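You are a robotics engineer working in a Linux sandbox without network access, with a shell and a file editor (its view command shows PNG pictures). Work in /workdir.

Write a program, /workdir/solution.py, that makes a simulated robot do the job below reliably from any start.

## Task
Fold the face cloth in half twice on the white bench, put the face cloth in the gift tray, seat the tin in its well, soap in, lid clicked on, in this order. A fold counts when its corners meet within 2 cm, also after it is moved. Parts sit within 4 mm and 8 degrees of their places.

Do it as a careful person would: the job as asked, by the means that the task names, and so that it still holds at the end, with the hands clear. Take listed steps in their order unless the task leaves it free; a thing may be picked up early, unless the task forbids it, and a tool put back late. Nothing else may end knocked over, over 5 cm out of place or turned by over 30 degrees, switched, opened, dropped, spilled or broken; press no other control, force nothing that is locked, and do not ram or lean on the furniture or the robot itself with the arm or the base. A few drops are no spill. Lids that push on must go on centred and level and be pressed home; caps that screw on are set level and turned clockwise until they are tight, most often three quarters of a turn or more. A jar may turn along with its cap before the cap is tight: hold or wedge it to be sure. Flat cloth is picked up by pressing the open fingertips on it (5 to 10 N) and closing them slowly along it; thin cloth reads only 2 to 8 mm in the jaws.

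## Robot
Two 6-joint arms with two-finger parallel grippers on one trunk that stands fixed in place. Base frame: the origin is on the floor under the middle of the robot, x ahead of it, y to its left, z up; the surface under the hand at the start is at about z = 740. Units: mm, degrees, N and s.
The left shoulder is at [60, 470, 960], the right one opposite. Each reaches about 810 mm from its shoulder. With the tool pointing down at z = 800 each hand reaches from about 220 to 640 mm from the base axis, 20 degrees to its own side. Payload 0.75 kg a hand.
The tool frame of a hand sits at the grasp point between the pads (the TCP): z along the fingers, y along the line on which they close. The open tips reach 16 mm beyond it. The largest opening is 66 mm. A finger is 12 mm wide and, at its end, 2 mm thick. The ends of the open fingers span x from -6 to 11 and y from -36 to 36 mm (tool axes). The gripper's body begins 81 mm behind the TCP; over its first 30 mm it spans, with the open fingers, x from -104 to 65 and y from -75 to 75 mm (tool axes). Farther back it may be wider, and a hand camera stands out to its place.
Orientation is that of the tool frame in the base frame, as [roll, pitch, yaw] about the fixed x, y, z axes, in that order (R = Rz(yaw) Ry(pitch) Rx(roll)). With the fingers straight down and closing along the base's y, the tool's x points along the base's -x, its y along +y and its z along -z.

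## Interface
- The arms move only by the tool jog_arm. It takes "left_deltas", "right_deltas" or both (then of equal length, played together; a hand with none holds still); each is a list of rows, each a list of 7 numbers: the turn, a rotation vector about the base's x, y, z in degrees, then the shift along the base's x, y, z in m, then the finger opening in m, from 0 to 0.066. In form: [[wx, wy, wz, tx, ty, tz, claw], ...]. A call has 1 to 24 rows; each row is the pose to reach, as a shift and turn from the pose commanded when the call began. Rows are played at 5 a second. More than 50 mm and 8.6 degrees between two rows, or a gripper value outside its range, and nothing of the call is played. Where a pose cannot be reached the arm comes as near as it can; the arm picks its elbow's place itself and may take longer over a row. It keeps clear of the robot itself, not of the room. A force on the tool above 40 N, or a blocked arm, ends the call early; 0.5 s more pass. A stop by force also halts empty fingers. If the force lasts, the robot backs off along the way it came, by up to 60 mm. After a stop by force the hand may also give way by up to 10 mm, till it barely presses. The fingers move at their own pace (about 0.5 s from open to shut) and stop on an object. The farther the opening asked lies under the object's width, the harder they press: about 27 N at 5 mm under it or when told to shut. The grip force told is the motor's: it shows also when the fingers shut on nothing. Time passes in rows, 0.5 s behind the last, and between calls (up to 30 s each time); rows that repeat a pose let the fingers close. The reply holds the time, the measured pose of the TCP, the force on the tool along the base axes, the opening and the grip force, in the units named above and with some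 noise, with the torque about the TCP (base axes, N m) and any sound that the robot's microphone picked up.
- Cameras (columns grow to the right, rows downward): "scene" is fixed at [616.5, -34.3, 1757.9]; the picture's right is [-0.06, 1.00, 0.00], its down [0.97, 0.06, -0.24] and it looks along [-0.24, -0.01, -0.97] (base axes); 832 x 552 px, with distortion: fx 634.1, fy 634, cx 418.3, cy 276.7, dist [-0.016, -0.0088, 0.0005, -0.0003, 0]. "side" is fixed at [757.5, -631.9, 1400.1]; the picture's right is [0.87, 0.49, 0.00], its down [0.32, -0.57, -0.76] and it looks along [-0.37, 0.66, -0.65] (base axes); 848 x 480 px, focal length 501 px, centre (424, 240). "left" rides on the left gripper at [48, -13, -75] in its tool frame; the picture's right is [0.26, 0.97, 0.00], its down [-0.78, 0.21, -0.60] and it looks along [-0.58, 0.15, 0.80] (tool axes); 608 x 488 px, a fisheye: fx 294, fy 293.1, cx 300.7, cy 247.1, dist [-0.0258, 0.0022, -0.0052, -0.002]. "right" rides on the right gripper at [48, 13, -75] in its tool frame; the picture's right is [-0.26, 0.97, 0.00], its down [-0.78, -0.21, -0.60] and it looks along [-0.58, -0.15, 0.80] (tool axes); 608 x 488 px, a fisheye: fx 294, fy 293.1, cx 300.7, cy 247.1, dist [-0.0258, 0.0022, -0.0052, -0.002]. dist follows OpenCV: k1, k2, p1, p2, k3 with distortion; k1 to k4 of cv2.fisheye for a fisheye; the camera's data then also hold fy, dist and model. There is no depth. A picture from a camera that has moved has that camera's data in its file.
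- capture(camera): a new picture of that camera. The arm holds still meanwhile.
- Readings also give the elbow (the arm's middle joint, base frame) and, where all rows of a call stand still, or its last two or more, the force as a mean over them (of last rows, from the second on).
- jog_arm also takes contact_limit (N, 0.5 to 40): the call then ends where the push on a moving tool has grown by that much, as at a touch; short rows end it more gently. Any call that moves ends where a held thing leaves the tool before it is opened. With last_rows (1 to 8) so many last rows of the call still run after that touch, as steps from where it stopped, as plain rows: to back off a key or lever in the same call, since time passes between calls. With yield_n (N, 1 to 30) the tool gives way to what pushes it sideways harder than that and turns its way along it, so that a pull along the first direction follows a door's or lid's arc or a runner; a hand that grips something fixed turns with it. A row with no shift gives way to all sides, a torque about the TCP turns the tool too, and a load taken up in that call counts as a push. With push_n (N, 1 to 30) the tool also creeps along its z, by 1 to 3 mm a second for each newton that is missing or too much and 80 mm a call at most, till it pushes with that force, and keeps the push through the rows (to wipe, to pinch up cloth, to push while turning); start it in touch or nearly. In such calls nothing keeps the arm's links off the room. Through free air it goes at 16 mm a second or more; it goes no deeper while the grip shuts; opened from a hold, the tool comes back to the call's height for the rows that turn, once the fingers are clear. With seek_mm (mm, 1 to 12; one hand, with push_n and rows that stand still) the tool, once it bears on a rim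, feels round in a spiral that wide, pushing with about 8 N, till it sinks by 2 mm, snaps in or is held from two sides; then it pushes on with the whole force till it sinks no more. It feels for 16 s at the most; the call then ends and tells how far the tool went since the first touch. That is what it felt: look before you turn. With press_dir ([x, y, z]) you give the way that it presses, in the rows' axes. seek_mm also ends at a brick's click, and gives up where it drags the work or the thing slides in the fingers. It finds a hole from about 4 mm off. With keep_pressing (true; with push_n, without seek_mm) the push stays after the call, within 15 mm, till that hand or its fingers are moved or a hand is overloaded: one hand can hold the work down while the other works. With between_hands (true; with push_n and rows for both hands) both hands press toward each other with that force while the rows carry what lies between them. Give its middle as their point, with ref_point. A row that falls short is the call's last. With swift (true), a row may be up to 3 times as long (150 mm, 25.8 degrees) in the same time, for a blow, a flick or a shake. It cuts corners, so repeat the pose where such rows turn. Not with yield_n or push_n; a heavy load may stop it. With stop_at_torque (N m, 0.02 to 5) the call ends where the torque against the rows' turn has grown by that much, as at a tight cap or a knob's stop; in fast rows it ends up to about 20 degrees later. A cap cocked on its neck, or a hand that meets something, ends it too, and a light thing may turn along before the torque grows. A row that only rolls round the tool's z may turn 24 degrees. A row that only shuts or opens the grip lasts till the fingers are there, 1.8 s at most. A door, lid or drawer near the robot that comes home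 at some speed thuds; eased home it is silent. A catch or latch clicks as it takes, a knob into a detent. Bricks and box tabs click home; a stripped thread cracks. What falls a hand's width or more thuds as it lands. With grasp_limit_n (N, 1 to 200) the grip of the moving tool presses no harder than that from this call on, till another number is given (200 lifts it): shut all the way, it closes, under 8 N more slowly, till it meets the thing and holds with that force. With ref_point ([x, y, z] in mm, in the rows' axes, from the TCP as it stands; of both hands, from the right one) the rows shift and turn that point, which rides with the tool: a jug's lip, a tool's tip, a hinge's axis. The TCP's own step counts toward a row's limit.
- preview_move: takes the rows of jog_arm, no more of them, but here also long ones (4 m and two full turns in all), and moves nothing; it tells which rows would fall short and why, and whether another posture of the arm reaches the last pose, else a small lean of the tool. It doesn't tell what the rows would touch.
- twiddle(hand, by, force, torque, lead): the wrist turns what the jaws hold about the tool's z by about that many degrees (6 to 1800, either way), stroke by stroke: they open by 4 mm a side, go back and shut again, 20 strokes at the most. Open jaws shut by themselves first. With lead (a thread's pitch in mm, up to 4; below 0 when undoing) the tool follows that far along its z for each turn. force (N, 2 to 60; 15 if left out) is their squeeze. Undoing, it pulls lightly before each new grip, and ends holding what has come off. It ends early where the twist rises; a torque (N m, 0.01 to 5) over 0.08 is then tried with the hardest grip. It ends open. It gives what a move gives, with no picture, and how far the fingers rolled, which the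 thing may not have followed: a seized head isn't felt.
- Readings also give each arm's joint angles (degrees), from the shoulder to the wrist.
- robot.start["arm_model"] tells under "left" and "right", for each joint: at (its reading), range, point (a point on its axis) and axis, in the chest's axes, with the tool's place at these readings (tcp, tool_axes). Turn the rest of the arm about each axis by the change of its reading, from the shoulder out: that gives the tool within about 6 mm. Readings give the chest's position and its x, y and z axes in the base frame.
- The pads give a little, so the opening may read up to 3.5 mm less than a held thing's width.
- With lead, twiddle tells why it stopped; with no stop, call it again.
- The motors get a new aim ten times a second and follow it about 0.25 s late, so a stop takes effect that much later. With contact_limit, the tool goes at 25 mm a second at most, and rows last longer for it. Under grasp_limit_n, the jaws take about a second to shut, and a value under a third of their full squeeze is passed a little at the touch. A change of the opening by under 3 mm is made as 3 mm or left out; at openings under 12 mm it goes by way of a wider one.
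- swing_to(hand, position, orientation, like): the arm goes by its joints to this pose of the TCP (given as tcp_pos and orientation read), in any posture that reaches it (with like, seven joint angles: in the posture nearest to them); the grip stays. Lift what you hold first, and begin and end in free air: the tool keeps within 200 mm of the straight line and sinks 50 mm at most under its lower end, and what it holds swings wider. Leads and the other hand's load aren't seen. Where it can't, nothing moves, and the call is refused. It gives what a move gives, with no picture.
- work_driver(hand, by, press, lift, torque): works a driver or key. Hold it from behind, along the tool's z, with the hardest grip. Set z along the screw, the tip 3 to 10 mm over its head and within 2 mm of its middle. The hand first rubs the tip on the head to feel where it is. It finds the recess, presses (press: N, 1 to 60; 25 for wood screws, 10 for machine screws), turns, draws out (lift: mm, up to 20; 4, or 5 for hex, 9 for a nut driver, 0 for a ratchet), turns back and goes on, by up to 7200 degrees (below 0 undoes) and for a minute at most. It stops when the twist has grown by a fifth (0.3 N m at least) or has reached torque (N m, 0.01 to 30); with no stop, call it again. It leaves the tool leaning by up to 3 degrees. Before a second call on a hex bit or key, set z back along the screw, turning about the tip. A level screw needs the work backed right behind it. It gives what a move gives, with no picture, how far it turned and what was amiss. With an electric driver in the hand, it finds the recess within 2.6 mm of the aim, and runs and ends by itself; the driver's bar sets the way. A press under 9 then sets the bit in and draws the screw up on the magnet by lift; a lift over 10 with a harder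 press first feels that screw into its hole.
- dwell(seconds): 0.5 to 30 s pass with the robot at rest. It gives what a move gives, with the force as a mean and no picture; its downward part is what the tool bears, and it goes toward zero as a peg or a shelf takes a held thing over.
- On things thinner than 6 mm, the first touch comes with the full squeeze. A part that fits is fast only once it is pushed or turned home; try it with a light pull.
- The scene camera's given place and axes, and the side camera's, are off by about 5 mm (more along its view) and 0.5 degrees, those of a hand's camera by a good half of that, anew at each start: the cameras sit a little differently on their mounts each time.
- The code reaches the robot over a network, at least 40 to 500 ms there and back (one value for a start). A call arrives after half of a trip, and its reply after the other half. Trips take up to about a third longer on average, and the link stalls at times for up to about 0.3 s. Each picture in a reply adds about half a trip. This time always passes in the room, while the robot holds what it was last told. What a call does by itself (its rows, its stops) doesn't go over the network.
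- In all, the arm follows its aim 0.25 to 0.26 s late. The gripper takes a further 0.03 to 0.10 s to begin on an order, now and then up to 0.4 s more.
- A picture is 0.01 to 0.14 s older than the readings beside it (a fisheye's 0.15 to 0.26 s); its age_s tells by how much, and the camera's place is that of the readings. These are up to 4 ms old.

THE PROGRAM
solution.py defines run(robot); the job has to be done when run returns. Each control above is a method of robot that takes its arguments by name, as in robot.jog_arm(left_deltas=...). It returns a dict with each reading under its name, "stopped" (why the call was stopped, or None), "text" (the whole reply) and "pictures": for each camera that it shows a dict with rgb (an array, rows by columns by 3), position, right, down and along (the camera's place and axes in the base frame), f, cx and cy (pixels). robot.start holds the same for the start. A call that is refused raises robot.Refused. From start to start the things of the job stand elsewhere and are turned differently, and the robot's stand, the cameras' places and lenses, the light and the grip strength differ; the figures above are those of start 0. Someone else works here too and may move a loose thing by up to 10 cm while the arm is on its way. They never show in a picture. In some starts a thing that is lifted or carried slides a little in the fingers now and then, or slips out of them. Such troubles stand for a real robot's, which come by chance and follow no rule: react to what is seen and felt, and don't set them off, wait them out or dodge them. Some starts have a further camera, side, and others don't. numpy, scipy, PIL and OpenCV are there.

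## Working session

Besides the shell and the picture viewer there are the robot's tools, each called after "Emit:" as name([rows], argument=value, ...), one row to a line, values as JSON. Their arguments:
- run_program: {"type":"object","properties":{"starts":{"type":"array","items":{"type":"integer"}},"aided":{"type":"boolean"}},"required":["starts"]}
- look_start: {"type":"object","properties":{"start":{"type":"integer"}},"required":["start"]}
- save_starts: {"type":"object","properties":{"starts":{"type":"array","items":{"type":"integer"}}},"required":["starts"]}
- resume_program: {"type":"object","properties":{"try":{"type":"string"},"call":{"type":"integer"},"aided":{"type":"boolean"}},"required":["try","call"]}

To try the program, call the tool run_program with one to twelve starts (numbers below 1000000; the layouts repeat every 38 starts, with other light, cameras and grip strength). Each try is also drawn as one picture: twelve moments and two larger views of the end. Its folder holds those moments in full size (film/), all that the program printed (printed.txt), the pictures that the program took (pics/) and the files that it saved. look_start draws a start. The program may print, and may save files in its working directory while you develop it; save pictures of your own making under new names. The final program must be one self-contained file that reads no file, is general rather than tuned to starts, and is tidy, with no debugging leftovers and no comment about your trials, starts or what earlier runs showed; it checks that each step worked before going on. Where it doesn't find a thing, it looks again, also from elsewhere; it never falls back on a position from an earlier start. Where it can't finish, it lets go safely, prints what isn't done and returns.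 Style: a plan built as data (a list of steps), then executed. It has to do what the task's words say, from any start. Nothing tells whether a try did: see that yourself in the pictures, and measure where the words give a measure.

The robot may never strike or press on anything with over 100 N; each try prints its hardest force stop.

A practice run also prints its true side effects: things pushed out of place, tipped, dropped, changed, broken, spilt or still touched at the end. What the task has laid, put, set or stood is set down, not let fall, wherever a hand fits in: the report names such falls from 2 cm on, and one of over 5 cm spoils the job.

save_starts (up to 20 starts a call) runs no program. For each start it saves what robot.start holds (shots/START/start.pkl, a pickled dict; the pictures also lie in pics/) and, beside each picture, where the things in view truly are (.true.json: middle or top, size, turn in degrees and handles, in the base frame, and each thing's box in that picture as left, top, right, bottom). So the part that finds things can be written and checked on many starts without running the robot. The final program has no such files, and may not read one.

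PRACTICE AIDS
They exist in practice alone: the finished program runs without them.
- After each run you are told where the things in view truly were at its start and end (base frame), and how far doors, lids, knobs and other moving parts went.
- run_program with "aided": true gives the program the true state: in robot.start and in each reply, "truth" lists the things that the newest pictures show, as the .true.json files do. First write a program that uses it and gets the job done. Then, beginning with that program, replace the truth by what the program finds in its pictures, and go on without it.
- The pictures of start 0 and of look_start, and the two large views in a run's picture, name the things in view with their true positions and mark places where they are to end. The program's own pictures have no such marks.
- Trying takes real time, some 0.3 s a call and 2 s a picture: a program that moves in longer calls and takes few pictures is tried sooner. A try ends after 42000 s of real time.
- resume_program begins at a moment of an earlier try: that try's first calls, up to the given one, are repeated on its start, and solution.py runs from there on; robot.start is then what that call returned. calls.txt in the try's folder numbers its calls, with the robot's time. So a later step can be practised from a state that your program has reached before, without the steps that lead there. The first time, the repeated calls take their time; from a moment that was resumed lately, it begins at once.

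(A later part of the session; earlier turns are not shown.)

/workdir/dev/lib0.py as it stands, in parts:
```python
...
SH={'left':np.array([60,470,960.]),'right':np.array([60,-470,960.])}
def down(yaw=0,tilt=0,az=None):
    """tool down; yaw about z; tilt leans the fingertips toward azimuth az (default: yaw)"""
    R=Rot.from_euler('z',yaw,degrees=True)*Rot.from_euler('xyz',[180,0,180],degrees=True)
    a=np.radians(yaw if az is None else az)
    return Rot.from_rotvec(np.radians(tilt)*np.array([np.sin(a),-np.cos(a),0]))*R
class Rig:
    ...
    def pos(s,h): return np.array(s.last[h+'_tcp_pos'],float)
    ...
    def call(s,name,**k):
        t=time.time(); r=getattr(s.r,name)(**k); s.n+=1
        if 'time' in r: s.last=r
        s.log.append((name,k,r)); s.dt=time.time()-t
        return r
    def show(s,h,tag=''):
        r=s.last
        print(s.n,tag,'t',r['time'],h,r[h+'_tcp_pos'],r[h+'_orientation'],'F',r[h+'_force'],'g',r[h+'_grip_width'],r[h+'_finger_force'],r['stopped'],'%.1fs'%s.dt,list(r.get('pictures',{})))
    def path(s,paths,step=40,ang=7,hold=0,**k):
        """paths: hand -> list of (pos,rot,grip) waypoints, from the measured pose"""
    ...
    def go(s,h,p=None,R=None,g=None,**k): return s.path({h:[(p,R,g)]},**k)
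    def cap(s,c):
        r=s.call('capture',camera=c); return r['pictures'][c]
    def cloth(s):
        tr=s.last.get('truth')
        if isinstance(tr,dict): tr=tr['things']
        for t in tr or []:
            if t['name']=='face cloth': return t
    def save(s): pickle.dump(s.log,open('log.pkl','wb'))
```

View /workdir/runs/003_start0/film.png

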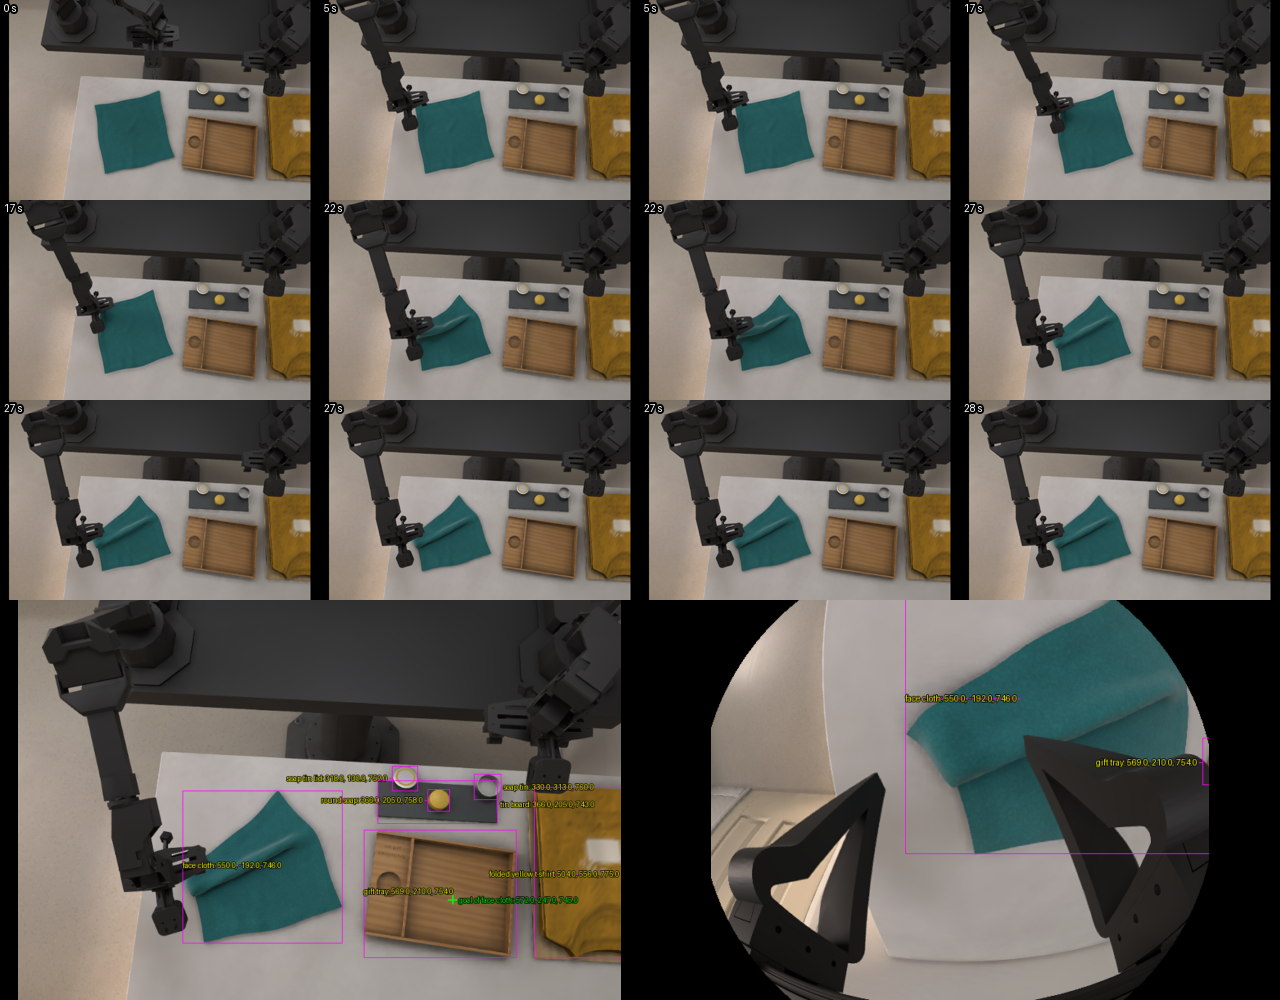

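```bash
cd /workdir; cat > dev/mont.py <<'E'
import sys,glob,cv2,numpy as np,os
# usage: mont.py out cols width files...
out,cols,w=sys.argv[1],int(sys.argv[2]),int(sys.argv[3]); ims=[]
for f in sys.argv[4:]:
    crop=None
    if ':' in f: f,c=f.split(':'); crop=list(map(int,c.split(',')))
    im=cv2.imread(f)
    if crop: im=im[crop[1]:crop[3],crop[0]:crop[2]]
    im=cv2.resize(im,(w,int(im.shape[0]*w/im.shape[1])),interpolation=cv2.INTER_AREA if w<im.shape[1] else cv2.INTER_CUBIC)
    cv2.putText(im,os.path.basename(f)[:-4],(3,14),0,0.5,(0,0,255),1); ims.append(im)
rows=[]
for k in range(0,len(ims),cols):
    r=ims[k:k+cols]; h=max(i.shape[0] for i in r)
    r=[np.pad(i,((0,h-i.shape[0]),(0,0),(0,0))) for i in r]+[np.zeros((h,w,3),np.uint8)]*(cols-len(r))
    rows.append(np.hstack(r))
cv2.imwrite('/workdir/dev/img/'+out+'.png',np.vstack(rows))
E
cd runs/003_start0/pics; python3 /workdir/dev/mont.py m 3 520 008_right.png 011_right.png 014_right.png 017_right.png 020_right.png 026_right.png 018_side.png:250,130,650,470 022_side.png:250,130,650,470 027_side.png:250,130,650,470
```

```text
(no output)
```

View /workdir/dev/img/m.png

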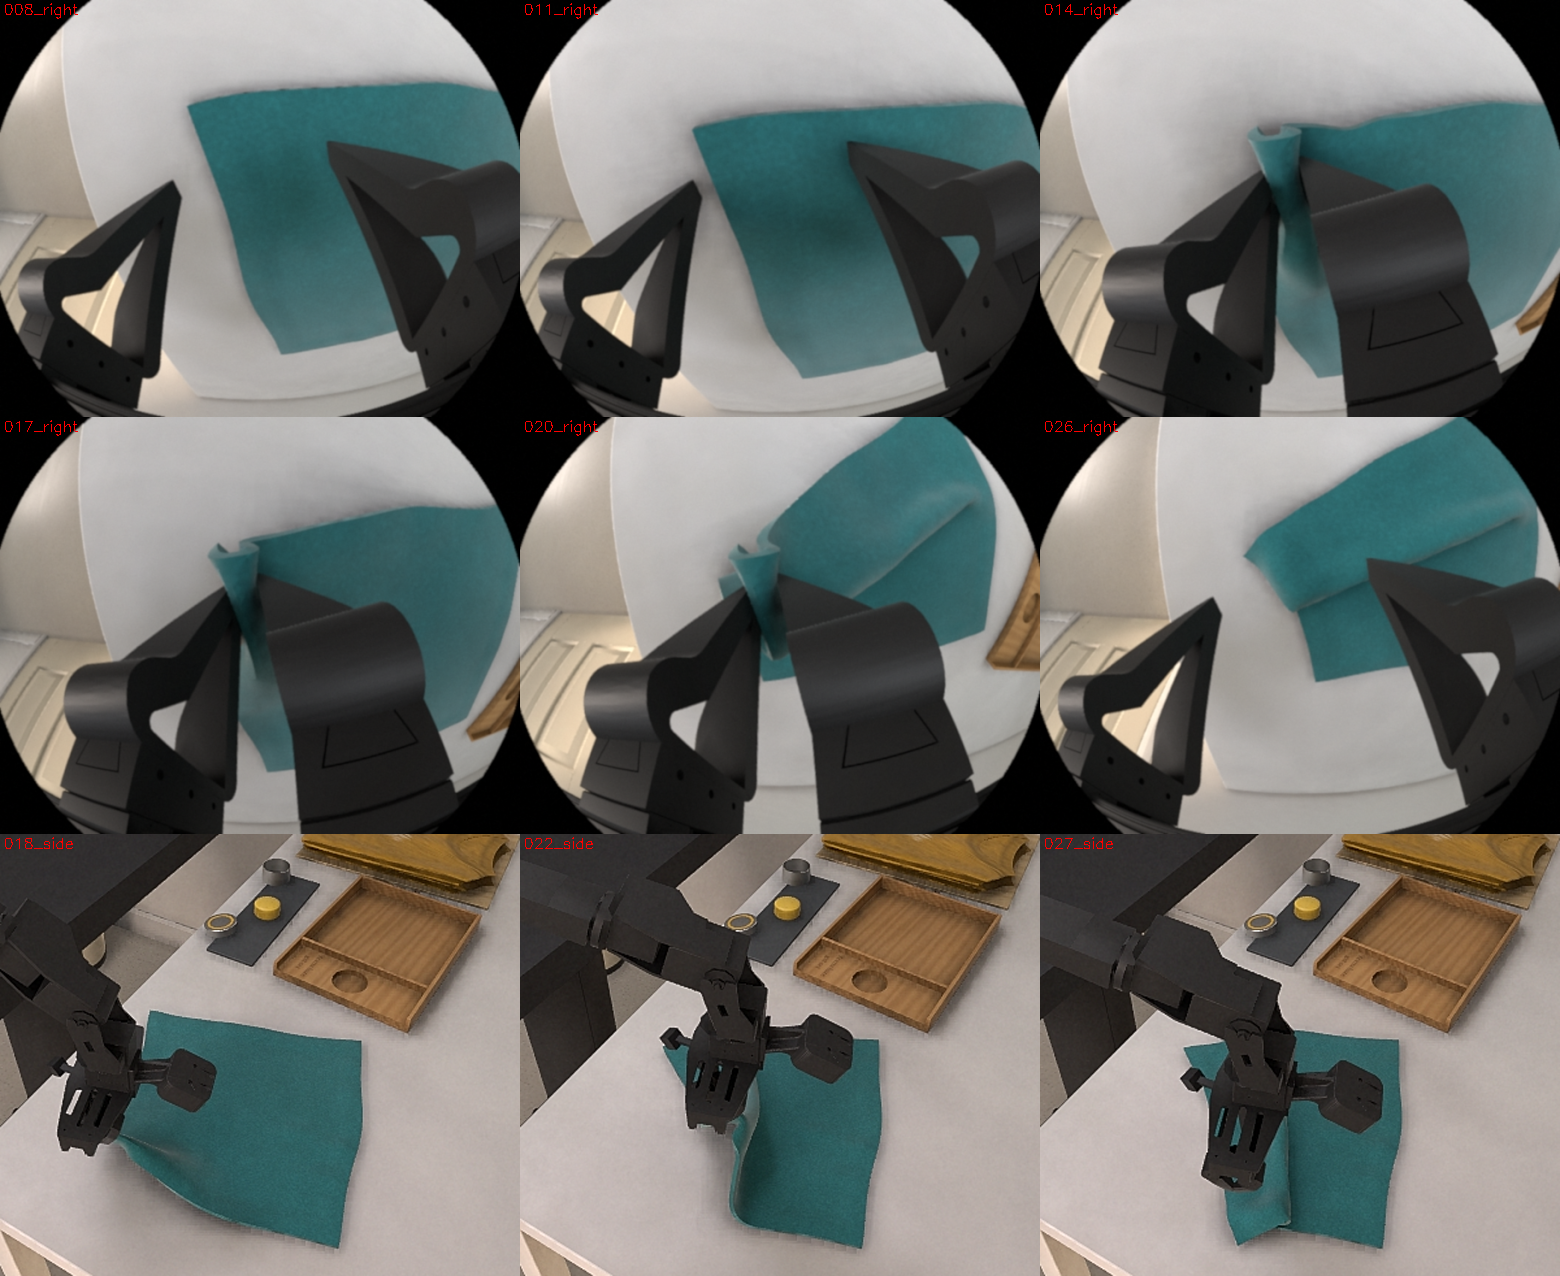

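```bash
cd /workdir; cat > dev/geo.py <<'E'
import numpy as np, cv2
from scipy.spatial.transform import Rotation as Rot
class Cam:
    def __init__(s,p):
        s.rgb=p.get('rgb'); s.t=np.array(p['position'],float)
        s.R=Rot.from_matrix(np.array([p['right'],p['down'],p['along']],float).T).as_matrix()
        s.K=np.array([[p['f'],0,p['cx']],[0,p.get('fy',p['f']),p['cy']],[0,0,1]],float)
        s.fish=p.get('model')=='fisheye'; s.D=np.array(p.get('dist',[0]*5),float)
    def proj(s,P):
        P=np.asarray(P,float); X=(P.reshape(-1,3)-s.t)@s.R
        if s.fish:
            r=np.hypot(X[:,0],X[:,1])+1e-9; th=np.arctan2(r,X[:,2]); t2=th*th
            td=th*(1+t2*(s.D[0]+t2*(s.D[1]+t2*(s.D[2]+t2*s.D[3])))); x,y=X[:,0]*td/r,X[:,1]*td/r
        else:
            a,b=X[:,0]/X[:,2],X[:,1]/X[:,2]; r2=a*a+b*b; k=1+r2*(s.D[0]+r2*(s.D[1]+r2*s.D[4]))
            x=a*k+2*s.D[2]*a*b+s.D[3]*(r2+2*a*a); y=b*k+s.D[2]*(r2+2*b*b)+2*s.D[3]*a*b
        return np.stack([s.K[0,0]*x+s.K[0,2],s.K[1,1]*y+s.K[1,2]],-1).reshape(P.shape[:-1]+(2,))
    def rays(s,uv):
        uv=np.asarray(uv,float); q=uv.reshape(-1,2)
        if s.fish:
            x,y=(q[:,0]-s.K[0,2])/s.K[0,0],(q[:,1]-s.K[1,2])/s.K[1,1]; td=np.hypot(x,y)+1e-9; th=td.copy()
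            for _ in range(12):
                t2=th*th; th=td/(1+t2*(s.D[0]+t2*(s.D[1]+t2*(s.D[2]+t2*s.D[3])))); th=np.minimum(th,1.5)
            d=np.stack([np.sin(th)*x/td,np.sin(th)*y/td,np.cos(th)],-1)
        else:
            n=cv2.undistortPoints(q.reshape(-1,1,2),s.K,s.D).reshape(-1,2); d=np.c_[n,np.ones(len(n))]; d/=np.linalg.norm(d,axis=1)[:,None]
        return (d@s.R.T).reshape(uv.shape[:-1]+(3,))
    def hit(s,uv,z):
        d=s.rays(uv); return s.t+d*((z-s.t[2])/d[...,2])[...,None]
E
cat > dev/camerr.py <<'E'
import sys; sys.path.insert(0,'dev')
from geo import *
import pickle,json
from scipy.optimize import least_squares
np.set_printoptions(precision=1,suppress=True,linewidth=200)
# camera pose error from the true boxes' middles of the small things and the cloth's corners
def corners(th):
    if 'corners' in th: return np.array(th['corners'])
    s=np.array(th['size'])/2; g=np.array([[a,b,c] for a in(-1,1) for b in(-1,1) for c in(-1,1)])*s
    return np.array(th['centre'])+Rot.from_euler('z',th['yaw'],degrees=True).apply(g)
for i in range(0,12):
    s=pickle.load(open(f'shots/{i}/start.pkl','rb'))
    out=[]
    for c in ['scene','left','right']:
        cam=Cam(s['pictures'][c]); T=[t for t in json.load(open(f'shots/{i}/pics/000_{c}.true.json'))['things'] if 'box' in t]
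        o=''
        for t in T:
            if t['name'] in('round soap',):
                b=t['box']; o+=' %s'%(np.array([(b[0]+b[2])/2,(b[1]+b[3])/2])-cam.proj(t['centre']))
        out.append(c+o)
    print(i,out)
E
python3 dev/camerr.py
cat > dev/ov.py <<'E'
import sys; sys.path.insert(0,'dev')
from geo import *
import pickle,json
ims=[]
for i in [0,1,2,4,5,7]:
    s=pickle.load(open(f'shots/{i}/start.pkl','rb')); c='left'
    cam=Cam(s['pictures'][c]); im=cam.rgb[:,:,::-1].copy()
    for t in json.load(open(f'shots/{i}/pics/000_{c}.true.json'))['things']:
        if t['name']=='gift tray' and 'centre' in t or t['name']=='tin board':
            a=np.array(t['size'])/2; q=np.array([[1,1,1],[1,-1,1],[-1,-1,1],[-1,1,1],[1,1,1]])*a
            q=np.vstack([np.linspace(q[k],q[k+1],20) for k in range(4)])
            P=np.array(t['centre'])+Rot.from_euler('z',t['yaw'],degrees=True).apply(q)
            cv2.polylines(im,[cam.proj(P).astype(np.int32)],True,(0,0,255),1)
    R=Rot.from_euler('xyz',s[c+'_orientation'],degrees=True)
    for y in(-33,33):
        for x in (-6,6):
            cv2.circle(im,tuple(cam.proj(s[c+'_tcp_pos']+R.apply([x,y,16])).astype(int).tolist()),2,(0,255,0),-1)
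    ims.append(im)
cv2.imwrite('dev/img/m.png',np.vstack([np.hstack(ims[:3]),np.hstack(ims[3:])]))
E
python3 dev/ov.py
```

```text
0 ['scene [ 5.1 -5.6]', 'left [-9.5  7.4]', 'right [ 3.2 19.1]']
1 ['scene [-3.5 -3. ]', 'left [19.5 12.2]', 'right [ -0.4 -10.6]']
2 ['scene [ 4.2 -1.1]', 'left [3.2 6.2]', 'right [-2.  -3.7]']
3 ['scene [1.6 2.4]', 'left [7.9 2.1]', 'right [-8.5  3.5]']
4 ['scene [-1.1 -1.4]', 'left [-6.  -3.4]', 'right [-2.9 12. ]']
5 ['scene [-0.3 -2.2]', 'left [7.6 0.1]', 'right [ 0.  -4.4]']
6 ['scene [3.1 2.4]', 'left [0.  3.6]', 'right [3.3 9.5]']
7 ['scene [0.9 3.2]', 'left [-2.6  2.8]', 'right [10.  10.4]']
8 ['scene [-0.8  5.3]', 'left [-2.7  1.7]', 'right [-3.9  9.8]']
9 ['scene [0.8 0.7]', 'left [3.8 3. ]', 'right [-14.9 -12.9]']
10 ['scene [2.6 1.4]', 'left [-11.8  -1.2]', 'right [-5.4 -8. ]']
11 ['scene [ 3.1 -1.9]', 'left [-3.7 -3.9]', 'right [ 4.  -4.1]']
```

View /workdir/dev/img/m.png

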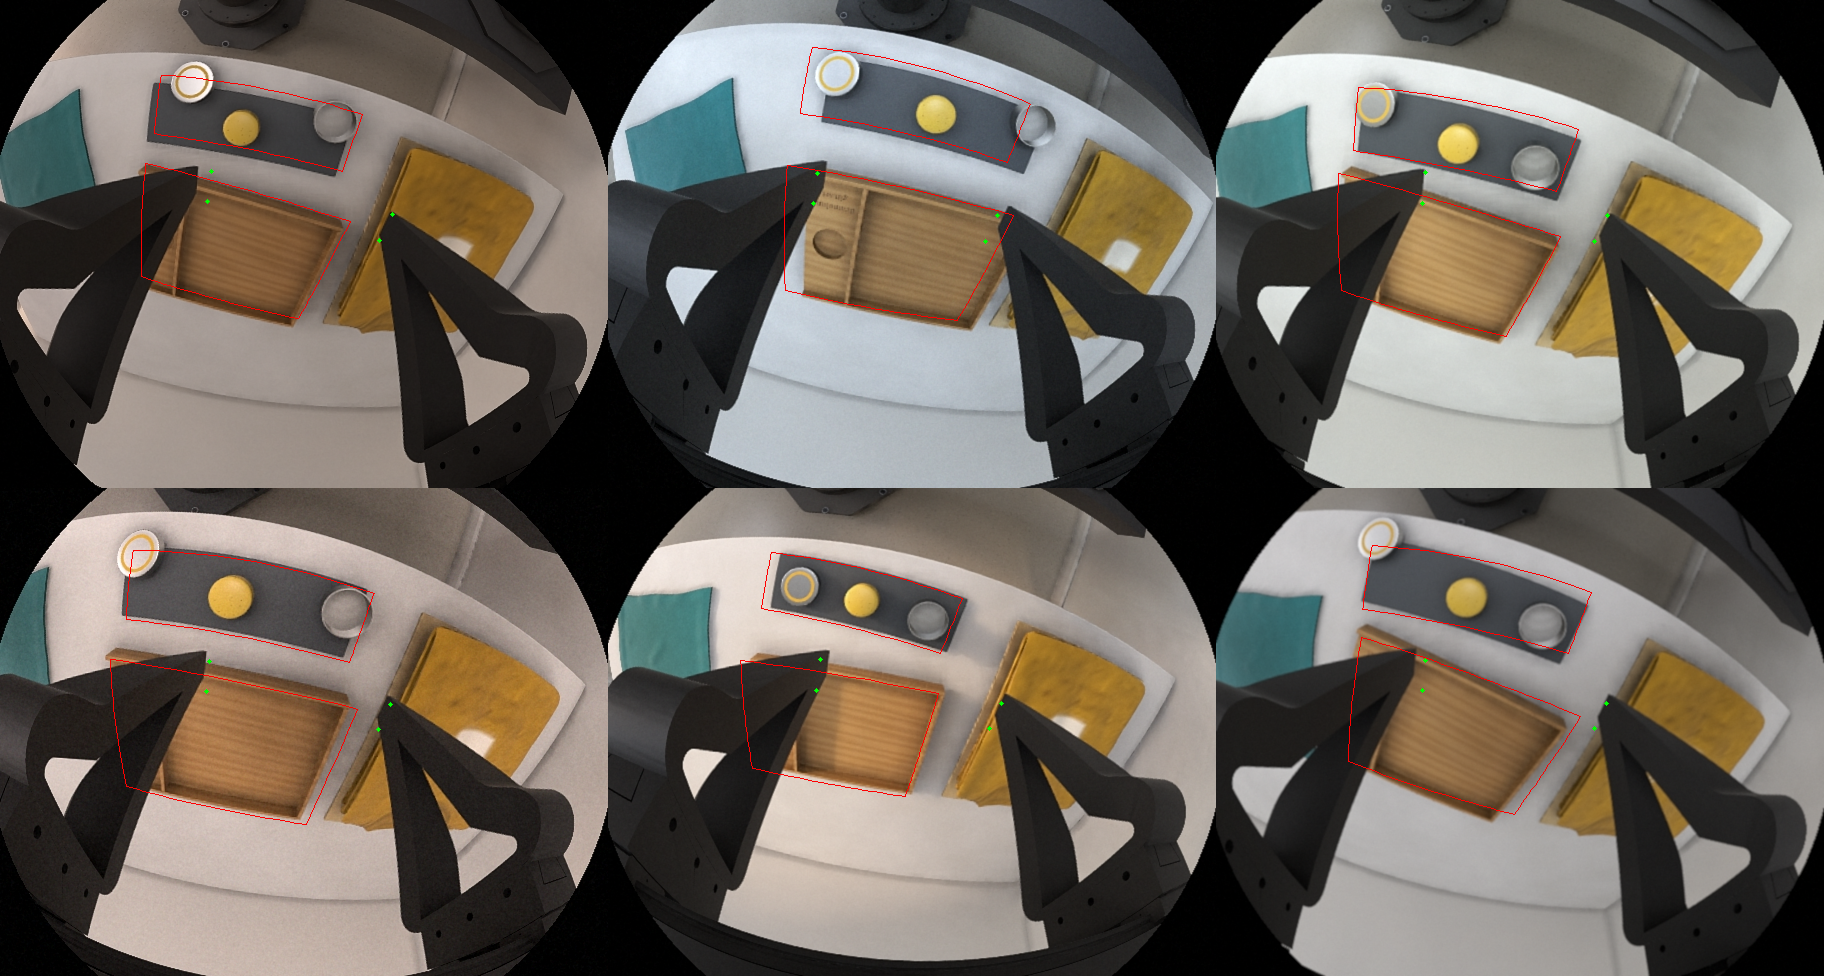

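```bash
cd /workdir; cat > dev/e2.py <<'E'
def unit(v): return v/np.linalg.norm(v)
def run(robot):
    g=Rig(robot); H='right'
    c=np.array(g.cloth()['own_corners']); key=int(g.cloth()['centre'][0])
    op,out,tilt_end={528:(44,8,20),502:(30,8,20),516:(66,12,20)}[key]
    near=(c[0]+c[1])/2; far=(c[2]+c[3])/2; d=unit(far-near); az=np.degrees(np.arctan2(d[1],d[0]))
    p=near+d*(op/2-out); p[2]=740
    R=down(az+90)
    g.go(H,p+[0,0,60],R,op); g.go(H,p+[0,0,30],R); g.go(H,p+[0,0,27],R); g.show(H,'above')
    r=g.go(H,p+[0,0,5],R,step=5,contact_limit=4); g.show(H,'touch')
    g.cap(H)
    rows=[[0,0,0,0,0,0,op/1000]]*3+[[0,0,0,0,0,0,x] for x in np.linspace(op/1000,0,5)[1:]]
    r=g.call('jog_arm',right_deltas=rows,push_n=6); g.grip[H]=0; g.show(H,'pinch')
    g.cap(H)
    g.go(H,g.pos(H)+[0,0,30],step=15); g.show(H,'lift')
    g.cap(H); g.cap('side'); print(g.cloth())
    tgt=np.array([255,-260,790.]); 
    g.go(H,tgt,step=20); g.show(H,'drag'); g.cap('side'); print(g.cloth())
    c=np.array(g.cloth()['own_corners']); far=(c[2]+c[3])/2; e=unit(c[3]-c[2]); d=np.array([e[1],-e[0],0]); az=np.degrees(np.arctan2(d[1],d[0]))
    mid=far-d*150; mid[2]=756
    way=lambda a:(mid-d*140*np.cos(np.radians(a))+[0,0,12+105*np.sin(np.radians(a))],down(az+90,-tilt_end*max(0,a-60)/120,az),None)
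    g.path({H:[way(a) for a in (30,50,70,90)]},step=25); g.show(H,'top'); g.cap('side'); g.cap(H); print(g.cloth())
    g.path({H:[way(a) for a in (110,130,150)]},step=25); g.show(H,'over'); g.cap('side'); print(g.cloth())
    g.path({H:[way(a) for a in (165,180)]},step=15); g.show(H,'down'); g.cap('side'); g.cap(H); print(g.cloth())
    g.go(H,g=40); g.show(H,'open')
    g.go(H,g.pos(H)+d*25+[0,0,25]);g.go(H,g.pos(H)+[0,-100,100]); g.show(H,'up')
    g.cap(H); g.cap('side');g.cap('scene'); print(g.cloth())
    g.save()
E
sed -i "s/if t\['name'\]=='face cloth': return t/if t['name']=='face cloth': return {k:t[k] for k in ('centre','own_corners','top_z','lies_open')}/" dev/lib0.py
cat dev/lib0.py dev/e2.py > solution.py
```

```text
(no output)
```

Emit:
run_program(starts=[0,4,11], aided=true)

```text
start 0: the program ran to its end; ended at 27 s after 26 calls; force stops 0; side effects: none; picture: runs/004_start0/film.png
truly, at the start (base frame, mm): face cloth middle [528.0, -172.0, 743.0], its own corners [[333.0, -66.0, 743.0], [420.0, -355.0, 743.0], [712.0, -274.0, 743.0], [626.0, 15.0, 743.0]], 100% lying open; white bench top [680.0, 190.0, 740.0], turned -90.0 degrees; gift tray top [572.0, 247.0, 745.0], turned -95.0 degrees; gift tray middle [569.0, 210.0, 754.0], turned -95.0 degrees; soap tin middle [330.0, 313.0, 760.0], turned -129.0 degrees; round soap middle [366.0, 205.0, 758.0], turned 90.0 degrees; soap tin lid middle [318.0, 130.0, 752.0], turned -172.0 degrees; tin board middle [366.0, 205.0, 743.0], turned -90.0 degrees; folded yellow t-shirt middle [504.0, 556.0, 775.0], turned -89.0 degrees
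truly, at the end (base frame, mm): face cloth middle [453.0, -221.0, 750.0], its own corners [[372.0, -227.0, 745.0], [421.0, -238.0, 757.0], [551.0, -348.0, 743.0], [476.0, -56.0, 743.0]], 46% lying open; white bench top [680.0, 190.0, 740.0], turned -90.0 degrees; gift tray top [572.0, 247.0, 745.0], turned -95.0 degrees; gift tray middle [569.0, 210.0, 754.0], turned -95.0 degrees; soap tin middle [330.0, 313.0, 760.0], turned -129.0 degrees; round soap middle [366.0, 205.0, 758.0], turned 90.0 degrees; soap tin lid middle [318.0, 130.0, 752.0], turned -172.0 degrees; tin board middle [366.0, 205.0, 743.0], turned -90.0 degrees; folded yellow t-shirt middle [504.0, 556.0, 775.0], turned -89.0 degrees
3 above t 5.7 right [390.5, -209.3, 764.8] [179.9, 0.0, -74.6] F [-0.5, -1.5, 2.6] g 43.9 0.2 None 2.6s []
4 touch t 7.1 right [390.4, -208.9, 759.8] [179.8, -0.2, -74.9] F [-1.4, -0.3, 1.9] g 44.2 0.0 stopped in row 4 (right hand): the force on the tool changed by as much as was asked; the commanded pose now lies on the row's line, as far along as the tool got 7.2s []
6 pinch t 10.9 right [391.3, -203.4, 758.9] [-179.3, 0.4, -74.7] F [-1.8, -1.1, 8.1] g 2.9 27.0 None 23.0s []
8 lift t 12.3 right [386.1, -207.7, 775.2] [179.1, -0.3, -74.7] F [4.9, 3.4, -4.5] g 2.6 27.1 None 6.5s []
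{'centre': [515.0, -176.0, 745.0], 'own_corners': [[325.0, -81.0, 743.0], [397.0, -344.0, 743.0], [694.0, -283.0, 743.0], [615.0, 9.0, 743.0]], 'top_z': 772.0, 'lies_open': 1.0}
11 drag t 15.2 right [260.0, -258.6, 798.7] [179.5, -0.2, -74.8] F [4.3, 2.8, -3.6] g 2.6 27.3 None 14.6s []
{'centre': [386.0, -233.0, 747.0], 'own_corners': [[255.0, -155.0, 674.0], [257.0, -384.0, 742.0], [559.0, -345.0, 743.0], [488.0, -51.0, 743.0]], 'top_z': 794.0, 'lies_open': 0.92}
13 top t 17.7 right [371.3, -233.8, 871.9] [175.5, -0.2, -76.4] F [-5.7, -3.8, -0.4] g 2.6 26.4 None 13.2s []
{'centre': [407.0, -230.0, 765.0], 'own_corners': [[289.0, -241.0, 743.0], [369.0, -249.0, 759.0], [549.0, -348.0, 743.0], [475.0, -56.0, 743.0]], 'top_z': 867.0, 'lies_open': 0.65}
16 over t 20.4 right [496.6, -204.6, 818.6] [164.8, 0.2, -76.2] F [-11.8, -6.4, -0.3] g 2.6 26.7 None 13.2s []
{'centre': [450.0, -222.0, 754.0], 'own_corners': [[364.0, -231.0, 743.0], [418.0, -237.0, 757.0], [551.0, -348.0, 743.0], [476.0, -55.0, 743.0]], 'top_z': 814.0, 'lies_open': 0.47}
18 down t 22.2 right [514.7, -199.8, 769.6] [160.1, 0.0, -76.4] F [-12.4, -7.4, 3.2] g 2.6 26.6 None 12.9s []
{'centre': [453.0, -221.0, 750.0], 'own_corners': [[371.0, -227.0, 744.0], [420.0, -238.0, 757.0], [551.0, -348.0, 743.0], [476.0, -55.0, 743.0]], 'top_z': 786.0, 'lies_open': 0.46}
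21 open t 23.9 right [514.6, -199.8, 768.1] [160.0, 0.0, -76.4] F [-11.8, -6.8, 1.6] g 39.8 0.2 None 9.9s []
23 up t 26.3 right [521.0, -296.1, 862.7] [159.2, 0.3, -77.0] F [14.2, 4.2, -1.8] g 39.8 0.0 None 7.1s []
{'centre': [453.0, -221.0, 750.0], 'own_corners': [[372.0, -227.0, 745.0], [421.0, -238.0, 757.0], [551.0, -348.0, 743.0], [476.0, -56.0, 743.0]], 'top_z': 784.0, 'lies_open': 0.46}

start 4: the program ran to its end; ended at 30 s after 26 calls; force stops 0; side effects: none; picture: runs/004_start4/film.png
truly, at the start (base frame, mm): face cloth middle [502.0, -126.0, 743.0], its own corners [[343.0, 29.0, 743.0], [348.0, -273.0, 743.0], [652.0, -274.0, 743.0], [647.0, 28.0, 743.0]], 100% lying open; white bench top [680.0, 290.0, 740.0], turned -90.0 degrees; gift tray top [564.0, 348.0, 745.0], turned -90.0 degrees; gift tray middle [564.0, 311.0, 754.0], turned -90.0 degrees; soap tin middle [352.0, 421.0, 760.0], turned 68.0 degrees; round soap middle [366.0, 305.0, 758.0], turned 90.0 degrees; soap tin lid middle [331.0, 190.0, 752.0], turned 15.0 degrees; tin board middle [366.0, 305.0, 743.0], turned -90.0 degrees; folded yellow t-shirt middle [503.0, 656.0, 775.0], turned -89.0 degrees; folded yellow t-shirt middle [520.0, 661.0, 755.0], turned -91.0 degrees; shirt board middle [510.0, 660.0, 743.0], turned -90.0 degrees
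truly, at the end (base frame, mm): face cloth middle [428.0, -179.0, 749.0], its own corners [[348.0, -200.0, 752.0], [386.0, -226.0, 764.0], [570.0, -269.0, 743.0], [424.0, -4.0, 743.0]], 52% lying open; white bench top [680.0, 290.0, 740.0], turned -90.0 degrees; gift tray top [564.0, 348.0, 745.0], turned -90.0 degrees; gift tray middle [564.0, 311.0, 754.0], turned -90.0 degrees; soap tin middle [352.0, 421.0, 760.0], turned 68.0 degrees; round soap middle [366.0, 305.0, 758.0], turned 90.0 degrees; soap tin lid middle [331.0, 190.0, 752.0], turned 15.0 degrees; tin board middle [366.0, 305.0, 743.0], turned -90.0 degrees; folded yellow t-shirt middle [503.0, 656.0, 775.0], turned -89.0 degrees; folded yellow t-shirt middle [520.0, 661.0, 755.0], turned -91.0 degrees; shirt board middle [510.0, 660.0, 743.0], turned -90.0 degrees
3 above t 5.1 right [354.5, -123.4, 766.3] [-180.0, -0.2, -90.2] F [1.2, 0.6, 3.1] g 29.9 0.1 None 2.6s []
4 touch t 6.5 right [354.7, -121.8, 759.8] [-179.6, 0.0, -90.4] F [0.3, 1.2, 1.2] g 29.9 0.1 stopped in row 4 (right hand): the force on the tool changed by as much as was asked; the commanded pose now lies on the row's line, as far along as the tool got 7.7s []
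6 pinch t 14.0 right [357.3, -120.1, 759.6] [-179.2, 0.8, -90.3] F [-2.9, -4.2, 8.2] g 7.1 4.6 None 39.3s []
8 lift t 15.8 right [352.6, -126.1, 773.2] [179.4, -1.0, -90.2] F [1.0, 1.3, -4.3] g 2.0 27.7 None 14.2s []
{'centre': [489.0, -128.0, 743.0], 'own_corners': [[329.0, 15.0, 743.0], [338.0, -273.0, 743.0], [642.0, -269.0, 743.0], [633.0, 24.0, 743.0]], 'top_z': 761.0, 'lies_open': 0.99}
11 drag t 18.7 right [257.1, -252.2, 800.7] [-179.8, 0.0, -90.2] F [3.4, 4.6, -2.6] g 2.0 27.8 None 30.1s []
{'centre': [373.0, -201.0, 743.0], 'own_corners': [[175.0, -146.0, 711.0], [290.0, -360.0, 705.0], [570.0, -270.0, 743.0], [436.0, -1.0, 743.0]], 'top_z': 788.0, 'lies_open': 0.95}
13 top t 21.6 right [365.6, -204.7, 872.8] [174.9, 0.5, -63.5] F [-6.4, -4.1, -0.1] g 2.0 28.0 None 33.6s []
{'centre': [393.0, -195.0, 759.0], 'own_corners': [[273.0, -221.0, 733.0], [325.0, -258.0, 743.0], [570.0, -269.0, 743.0], [424.0, -4.0, 743.0]], 'top_z': 860.0, 'lies_open': 0.7}
16 over t 24.1 right [476.9, -145.6, 819.0] [164.7, 0.0, -63.8] F [-12.7, -7.9, 0.3] g 2.0 27.6 None 22.4s []
{'centre': [427.0, -180.0, 752.0], 'own_corners': [[344.0, -202.0, 747.0], [384.0, -227.0, 764.0], [570.0, -269.0, 743.0], [424.0, -4.0, 743.0]], 'top_z': 806.0, 'lies_open': 0.53}
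18 down t 25.7 right [490.4, -142.3, 787.2] [162.0, 0.0, -63.5] F [-13.4, -8.0, 1.6] g 2.0 27.9 None 9.5s []
{'centre': [428.0, -179.0, 749.0], 'own_corners': [[348.0, -200.0, 751.0], [385.0, -226.0, 764.0], [570.0, -269.0, 743.0], [424.0, -4.0, 743.0]], 'top_z': 784.0, 'lies_open': 0.52}
21 open t 27.2 right [490.5, -142.4, 787.1] [162.0, 0.0, -63.4] F [-13.3, -9.0, 0.8] g 40.1 0.1 None 7.1s []
23 up t 29.5 right [495.5, -242.0, 877.4] [161.6, 0.3, -63.7] F [11.3, 7.2, 0.2] g 40.1 0.1 None 5.8s []
{'centre': [428.0, -179.0, 749.0], 'own_corners': [[348.0, -200.0, 752.0], [386.0, -226.0, 764.0], [570.0, -269.0, 743.0], [424.0, -4.0, 743.0]], 'top_z': 784.0, 'lies_open': 0.52}

start 11: the program ran to its end; ended at 33 s after 26 calls; force stops 0; side effects: none; picture: runs/004_start11/film.png
truly, at the start (base frame, mm): face cloth middle [516.0, -167.0, 743.0], its own corners [[356.0, -14.0, 743.0], [363.0, -316.0, 743.0], [667.0, -314.0, 743.0], [659.0, -12.0, 743.0]], 100% lying open; white bench top [680.0, 190.0, 740.0], turned -90.0 degrees; gift tray top [556.0, 244.0, 745.0], turned -86.0 degrees; gift tray middle [558.0, 207.0, 754.0], turned -86.0 degrees; soap tin middle [325.0, 339.0, 760.0], turned -92.0 degrees; round soap middle [366.0, 205.0, 758.0], turned 90.0 degrees; soap tin lid middle [366.0, 115.0, 752.0], turned 90.0 degrees; tin board middle [366.0, 205.0, 743.0], turned -90.0 degrees; folded yellow t-shirt middle [504.0, 556.0, 775.0], turned -89.0 degrees; folded yellow t-shirt middle [521.0, 561.0, 755.0], turned -91.0 degrees; shirt board middle [510.0, 560.0, 743.0], turned -90.0 degrees
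truly, at the end (base frame, mm): face cloth middle [428.0, -210.0, 750.0], its own corners [[379.0, -207.0, 759.0], [384.0, -229.0, 759.0], [534.0, -332.0, 743.0], [437.0, -46.0, 743.0]], 45% lying open; white bench top [680.0, 190.0, 740.0], turned -90.0 degrees; gift tray top [556.0, 244.0, 745.0], turned -86.0 degrees; gift tray middle [558.0, 207.0, 754.0], turned -86.0 degrees; soap tin middle [325.0, 339.0, 760.0], turned -92.0 degrees; round soap middle [366.0, 205.0, 758.0], turned 90.0 degrees; soap tin lid middle [366.0, 115.0, 752.0], turned 90.0 degrees; tin board middle [366.0, 205.0, 743.0], turned -90.0 degrees; folded yellow t-shirt middle [504.0, 556.0, 775.0], turned -89.0 degrees; folded yellow t-shirt middle [521.0, 561.0, 755.0], turned -91.0 degrees; shirt board middle [510.0, 560.0, 743.0], turned -90.0 degrees
3 above t 5.2 right [379.3, -166.6, 765.1] [179.8, 0.0, -89.5] F [-0.9, -3.5, 1.8] g 66.0 0.1 None 3.3s []
4 touch t 6.7 right [378.9, -166.2, 758.9] [179.7, -0.4, -89.5] F [-0.4, 0.1, 0.7] g 66.0 0.0 stopped in row 3 (right hand): the force on the tool changed by as much as was asked; the commanded pose now lies on the row's line, as far along as the tool got 8.1s []
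6 pinch t 14.6 right [383.0, -163.7, 759.5] [-179.4, 0.1, -89.8] F [-2.3, -2.6, 9.2] g 7.8 10.8 None 67.4s []
8 lift t 16.1 right [376.5, -167.6, 772.6] [178.9, -1.2, -90.0] F [2.8, 1.1, -5.3] g 5.4 4.3 None 14.1s []
{'centre': [497.0, -167.0, 744.0], 'own_corners': [[336.0, -23.0, 743.0], [345.0, -307.0, 743.0], [648.0, -309.0, 743.0], [640.0, -15.0, 743.0]], 'top_z': 771.0, 'lies_open': 0.99}
11 drag t 19.2 right [260.8, -255.4, 799.6] [179.5, -0.5, -89.8] F [4.1, 3.0, -3.8] g 5.4 3.9 None 19.6s []
{'centre': [370.0, -227.0, 747.0], 'own_corners': [[242.0, -183.0, 679.0], [254.0, -385.0, 738.0], [551.0, -326.0, 743.0], [460.0, -40.0, 743.0]], 'top_z': 798.0, 'lies_open': 0.9}
13 top t 22.1 right [355.4, -228.1, 873.5] [174.9, 0.4, -72.1] F [-5.3, -4.3, -0.3] g 5.4 4.0 None 21.1s []
{'centre': [382.0, -225.0, 767.0], 'own_corners': [[334.0, -230.0, 746.0], [340.0, -245.0, 747.0], [533.0, -332.0, 743.0], [436.0, -46.0, 743.0]], 'top_z': 871.0, 'lies_open': 0.61}
16 over t 25.0 right [479.5, -192.9, 818.6] [164.9, -0.2, -72.6] F [-10.3, -5.7, 0.3] g 5.4 3.3 None 14.1s []
{'centre': [425.0, -212.0, 755.0], 'own_corners': [[378.0, -212.0, 758.0], [381.0, -228.0, 759.0], [534.0, -332.0, 743.0], [437.0, -46.0, 743.0]], 'top_z': 817.0, 'lies_open': 0.45}
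18 down t 27.0 right [496.6, -184.5, 768.5] [159.9, 0.2, -72.5] F [-13.3, -7.2, 2.4] g 5.4 3.6 None 11.5s []
{'centre': [428.0, -210.0, 749.0], 'own_corners': [[377.0, -209.0, 759.0], [384.0, -229.0, 759.0], [534.0, -332.0, 743.0], [437.0, -46.0, 743.0]], 'top_z': 780.0, 'lies_open': 0.45}
21 open t 28.9 right [496.9, -184.5, 768.2] [159.7, 0.1, -72.4] F [-12.5, -8.4, 2.3] g 39.4 0.0 None 6.9s []
23 up t 31.4 right [508.8, -279.7, 872.4] [159.4, 0.4, -72.5] F [12.7, 5.5, -1.0] g 39.4 0.0 None 7.1s []
{'centre': [428.0, -210.0, 750.0], 'own_corners': [[379.0, -207.0, 759.0], [384.0, -229.0, 759.0], [534.0, -332.0, 743.0], [437.0, -46.0, 743.0]], 'top_z': 780.0, 'lies_open': 0.45}
```

```bash
cd /workdir/runs; ls 004_start0/pics/*.png | xargs -n1 basename | tr '\n' ' '; S=:200,130,650,470; python3 /workdir/dev/mont.py m 4 400 004_start0/pics/0{05,07,09}_right.png 004_start0/pics/*_side.png$S 2>/dev/null || python3 /workdir/dev/mont.py m 4 400 $(ls 004_start0/pics/*_right.png | sed -n '2,4p') $(ls 004_start4/pics/*_right.png | sed -n '3p') $(for f in $(ls 004_start0/pics/*_side.png | tail -n +2); do echo $f$S; done) $(ls 004_start0/pics/*_right.png | tail -2)
```

```text
000_left.png 000_right.png 000_scene.png 000_side.png 006_right.png 009_right.png 011_right.png 012_side.png 014_side.png 017_side.png 018_right.png 020_side.png 022_side.png 023_right.png 028_right.png 029_side.png 030_scene.png 
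```

View /workdir/dev/img/m.png

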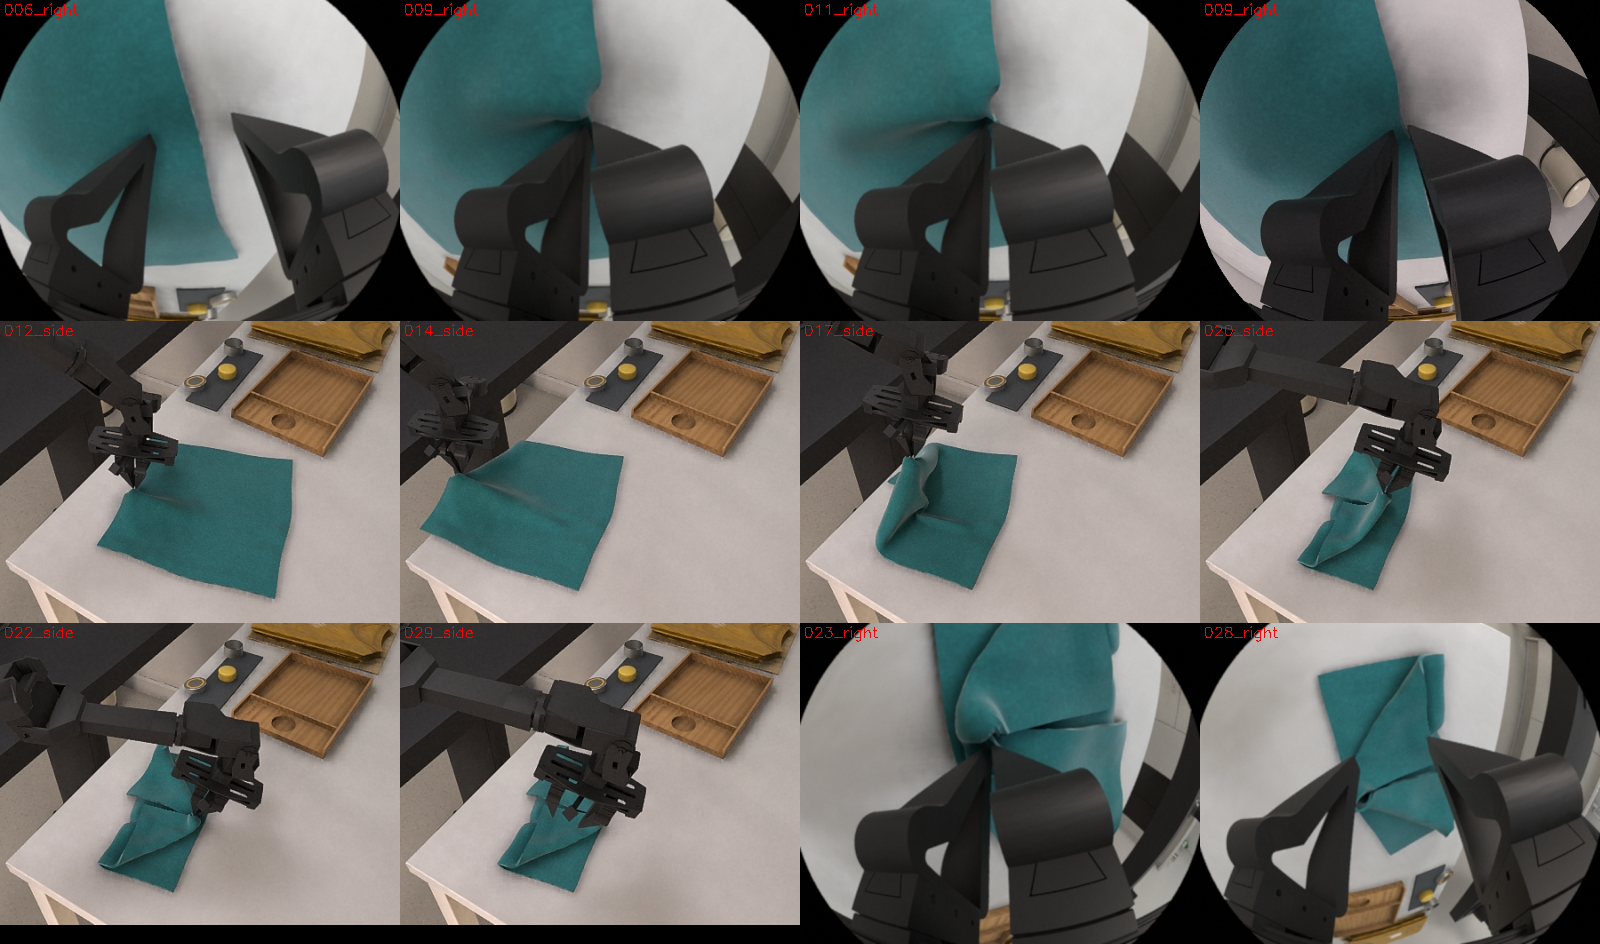

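```bash
cd /workdir; cat >> dev/lib0.py <<'E'
import builtins
_LOG=open('out.txt','w')
def print(*a,**k): builtins.print(*a,**k,file=_LOG,flush=True)
say=builtins.print
def unit(v): v=np.asarray(v,float); return v/np.linalg.norm(v)
def azim(d): return np.degrees(np.arctan2(d[1],d[0]))
def dirv(a): return np.array([np.cos(np.radians(a)),np.sin(np.radians(a)),0])
Z=np.array([0,0,1.])
def reach(h,p,R): return np.linalg.norm(p-200*R.apply([0,0,1])-SH[h])
def tiptcp(p,R): return p-16*R.apply([0,0,1])
def thing(g,name,key='centre'):
    for t in g.last['truth']:
        if t['name']==name and key in t: return t
def ordered(c):
    """near-left, near-right, far-right, far-left"""
    c=np.array(c,float); a=np.degrees(np.arctan2(*(c-c.mean(0))[:,[1,0]].T))
    return np.array([int(np.argmin(np.abs((a-t+180)%360-180))) for t in (135,-135,-45,45)])
E
cat > dev/e3.py <<'E'
def hand_rot(h,az,p,pitch=0,least=10):
    s=1 if h=='left' else -1
    for t in range(least,46):
        R=Rot.from_rotvec(np.radians(pitch)*dirv(az-90))*down(az-90*s,t)
        if reach(h,tiptcp(p,R),R)<=580: break
    return R,t
def fold1(g):
    c=np.array(g.cloth()['own_corners']); o=ordered(c); c=c[o]
    bench=thing(g,'white bench','top')['top']; xe=bench[0]-395; yr=bench[1]-625
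    e=unit(c[0]-c[1]); d=np.array([e[1],-e[0],0]); az=azim(d)
    op,out,ins=40,10,20
    P={'left':c[0]-e*ins+d*(op/2-out),'right':c[1]+e*ins+d*(op/2-out)}
    R={}
    for h in P:
        P[h][2]=740; R[h],t=hand_rot(h,az,P[h]); print(h,'tilt',t)
    T={h:tiptcp(P[h],R[h]) for h in P}
    g.path({h:[(T[h]+Z*120,R[h],op),(T[h]+Z*40,R[h],op)] for h in P},hold=2)
    g.path({h:[(T[h]+Z*18,R[h],op)] for h in P},hold=2)
    for h in P:
        g.show(h,'above'); print(T[h])
        g.go(h,T[h]-Z*12,R[h],step=5,contact_limit=4); g.show(h,'touch'); g.cap(h)
    rows=[[0,0,0,0,0,0,op/1000]]*3+[[0,0,0,0,0,0,x] for x in np.linspace(op/1000,0,4)[1:]]
    for h in P:
        g.call('jog_arm',**{h+'_deltas':rows},push_n=6); g.grip[h]=0; g.show(h,'pinch')
    g.path({h:[(g.pos(h)+Z*35,None,None)] for h in P},step=15)
    for h in P: g.show(h,'lift'); g.cap(h)
    say('grip',g.last['left_grip_width'],g.last['right_grip_width'])
    yl=max(min(0,bench[1]-175),yr+315); xf=xe+185
    sep=302-2*ins-6; yc=yl-151
    def pose(ctr,az,pitch=0):
        out={}
        for h,s in (('left',1),('right',-1)):
            p=ctr+dirv(az+90)*s*sep/2; Rr,t=hand_rot(h,az,p,pitch); out[h]=(tiptcp(p,Rr),Rr,None)
        return out
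    def run(ws,**k): g.path({h:[w[h] for w in ws] for h in P},**k)
    x0=(P['left'][0]+P['right'][0])/2
    run([pose(np.array([max(xe-10,min(x0,xf-290)),yc,770.]),0),pose(np.array([xf-226,yc,865.]),0)],step=20)
    for h in P: g.show(h,'drag')
    g.cap('side'); g.cap('scene'); print(g.cloth())
    c=np.array(g.cloth()['own_corners'])[o]; e=unit(c[3]-c[2]); d=np.array([e[1],-e[0],0]); az=azim(d); far=(c[2]+c[3])/2
    mid=far-d*150; mid[2]=740
    way=lambda a:pose(mid-d*138*np.cos(np.radians(a))+Z*(12+118*np.sin(np.radians(a))),az)
    run([way(a) for a in (90,110,130,150)],step=22); g.cap('side'); print(g.cloth())
    for h in P: g.cap(h)
    run([way(a) for a in (165,180)],step=15,hold=1); run([way(180)],hold=1)
    g.cap('side'); print(g.cloth())
    for h in P: g.show(h,'down'); print(way(180)[h][0]); g.cap(h)
    g.path({h:[(None,None,26)] for h in P},hold=1)
    g.path({h:[(g.pos(h)+Z*30+d*5,None,None),(g.pos(h)+Z*110,None,None)] for h in P},step=25)
    for h in P: g.cap(h)
    g.cap('side'); c=np.array(g.cloth()['own_corners'])[o]; say(c.tolist(),g.cloth()['top_z'],'left',c[0]-c[3],'right',c[1]-c[2])
def run(robot):
    g=Rig(robot)
    try: fold1(g)
    finally: g.save()
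E
cat dev/lib0.py dev/e3.py > solution.py
```

```text
(no output)
```

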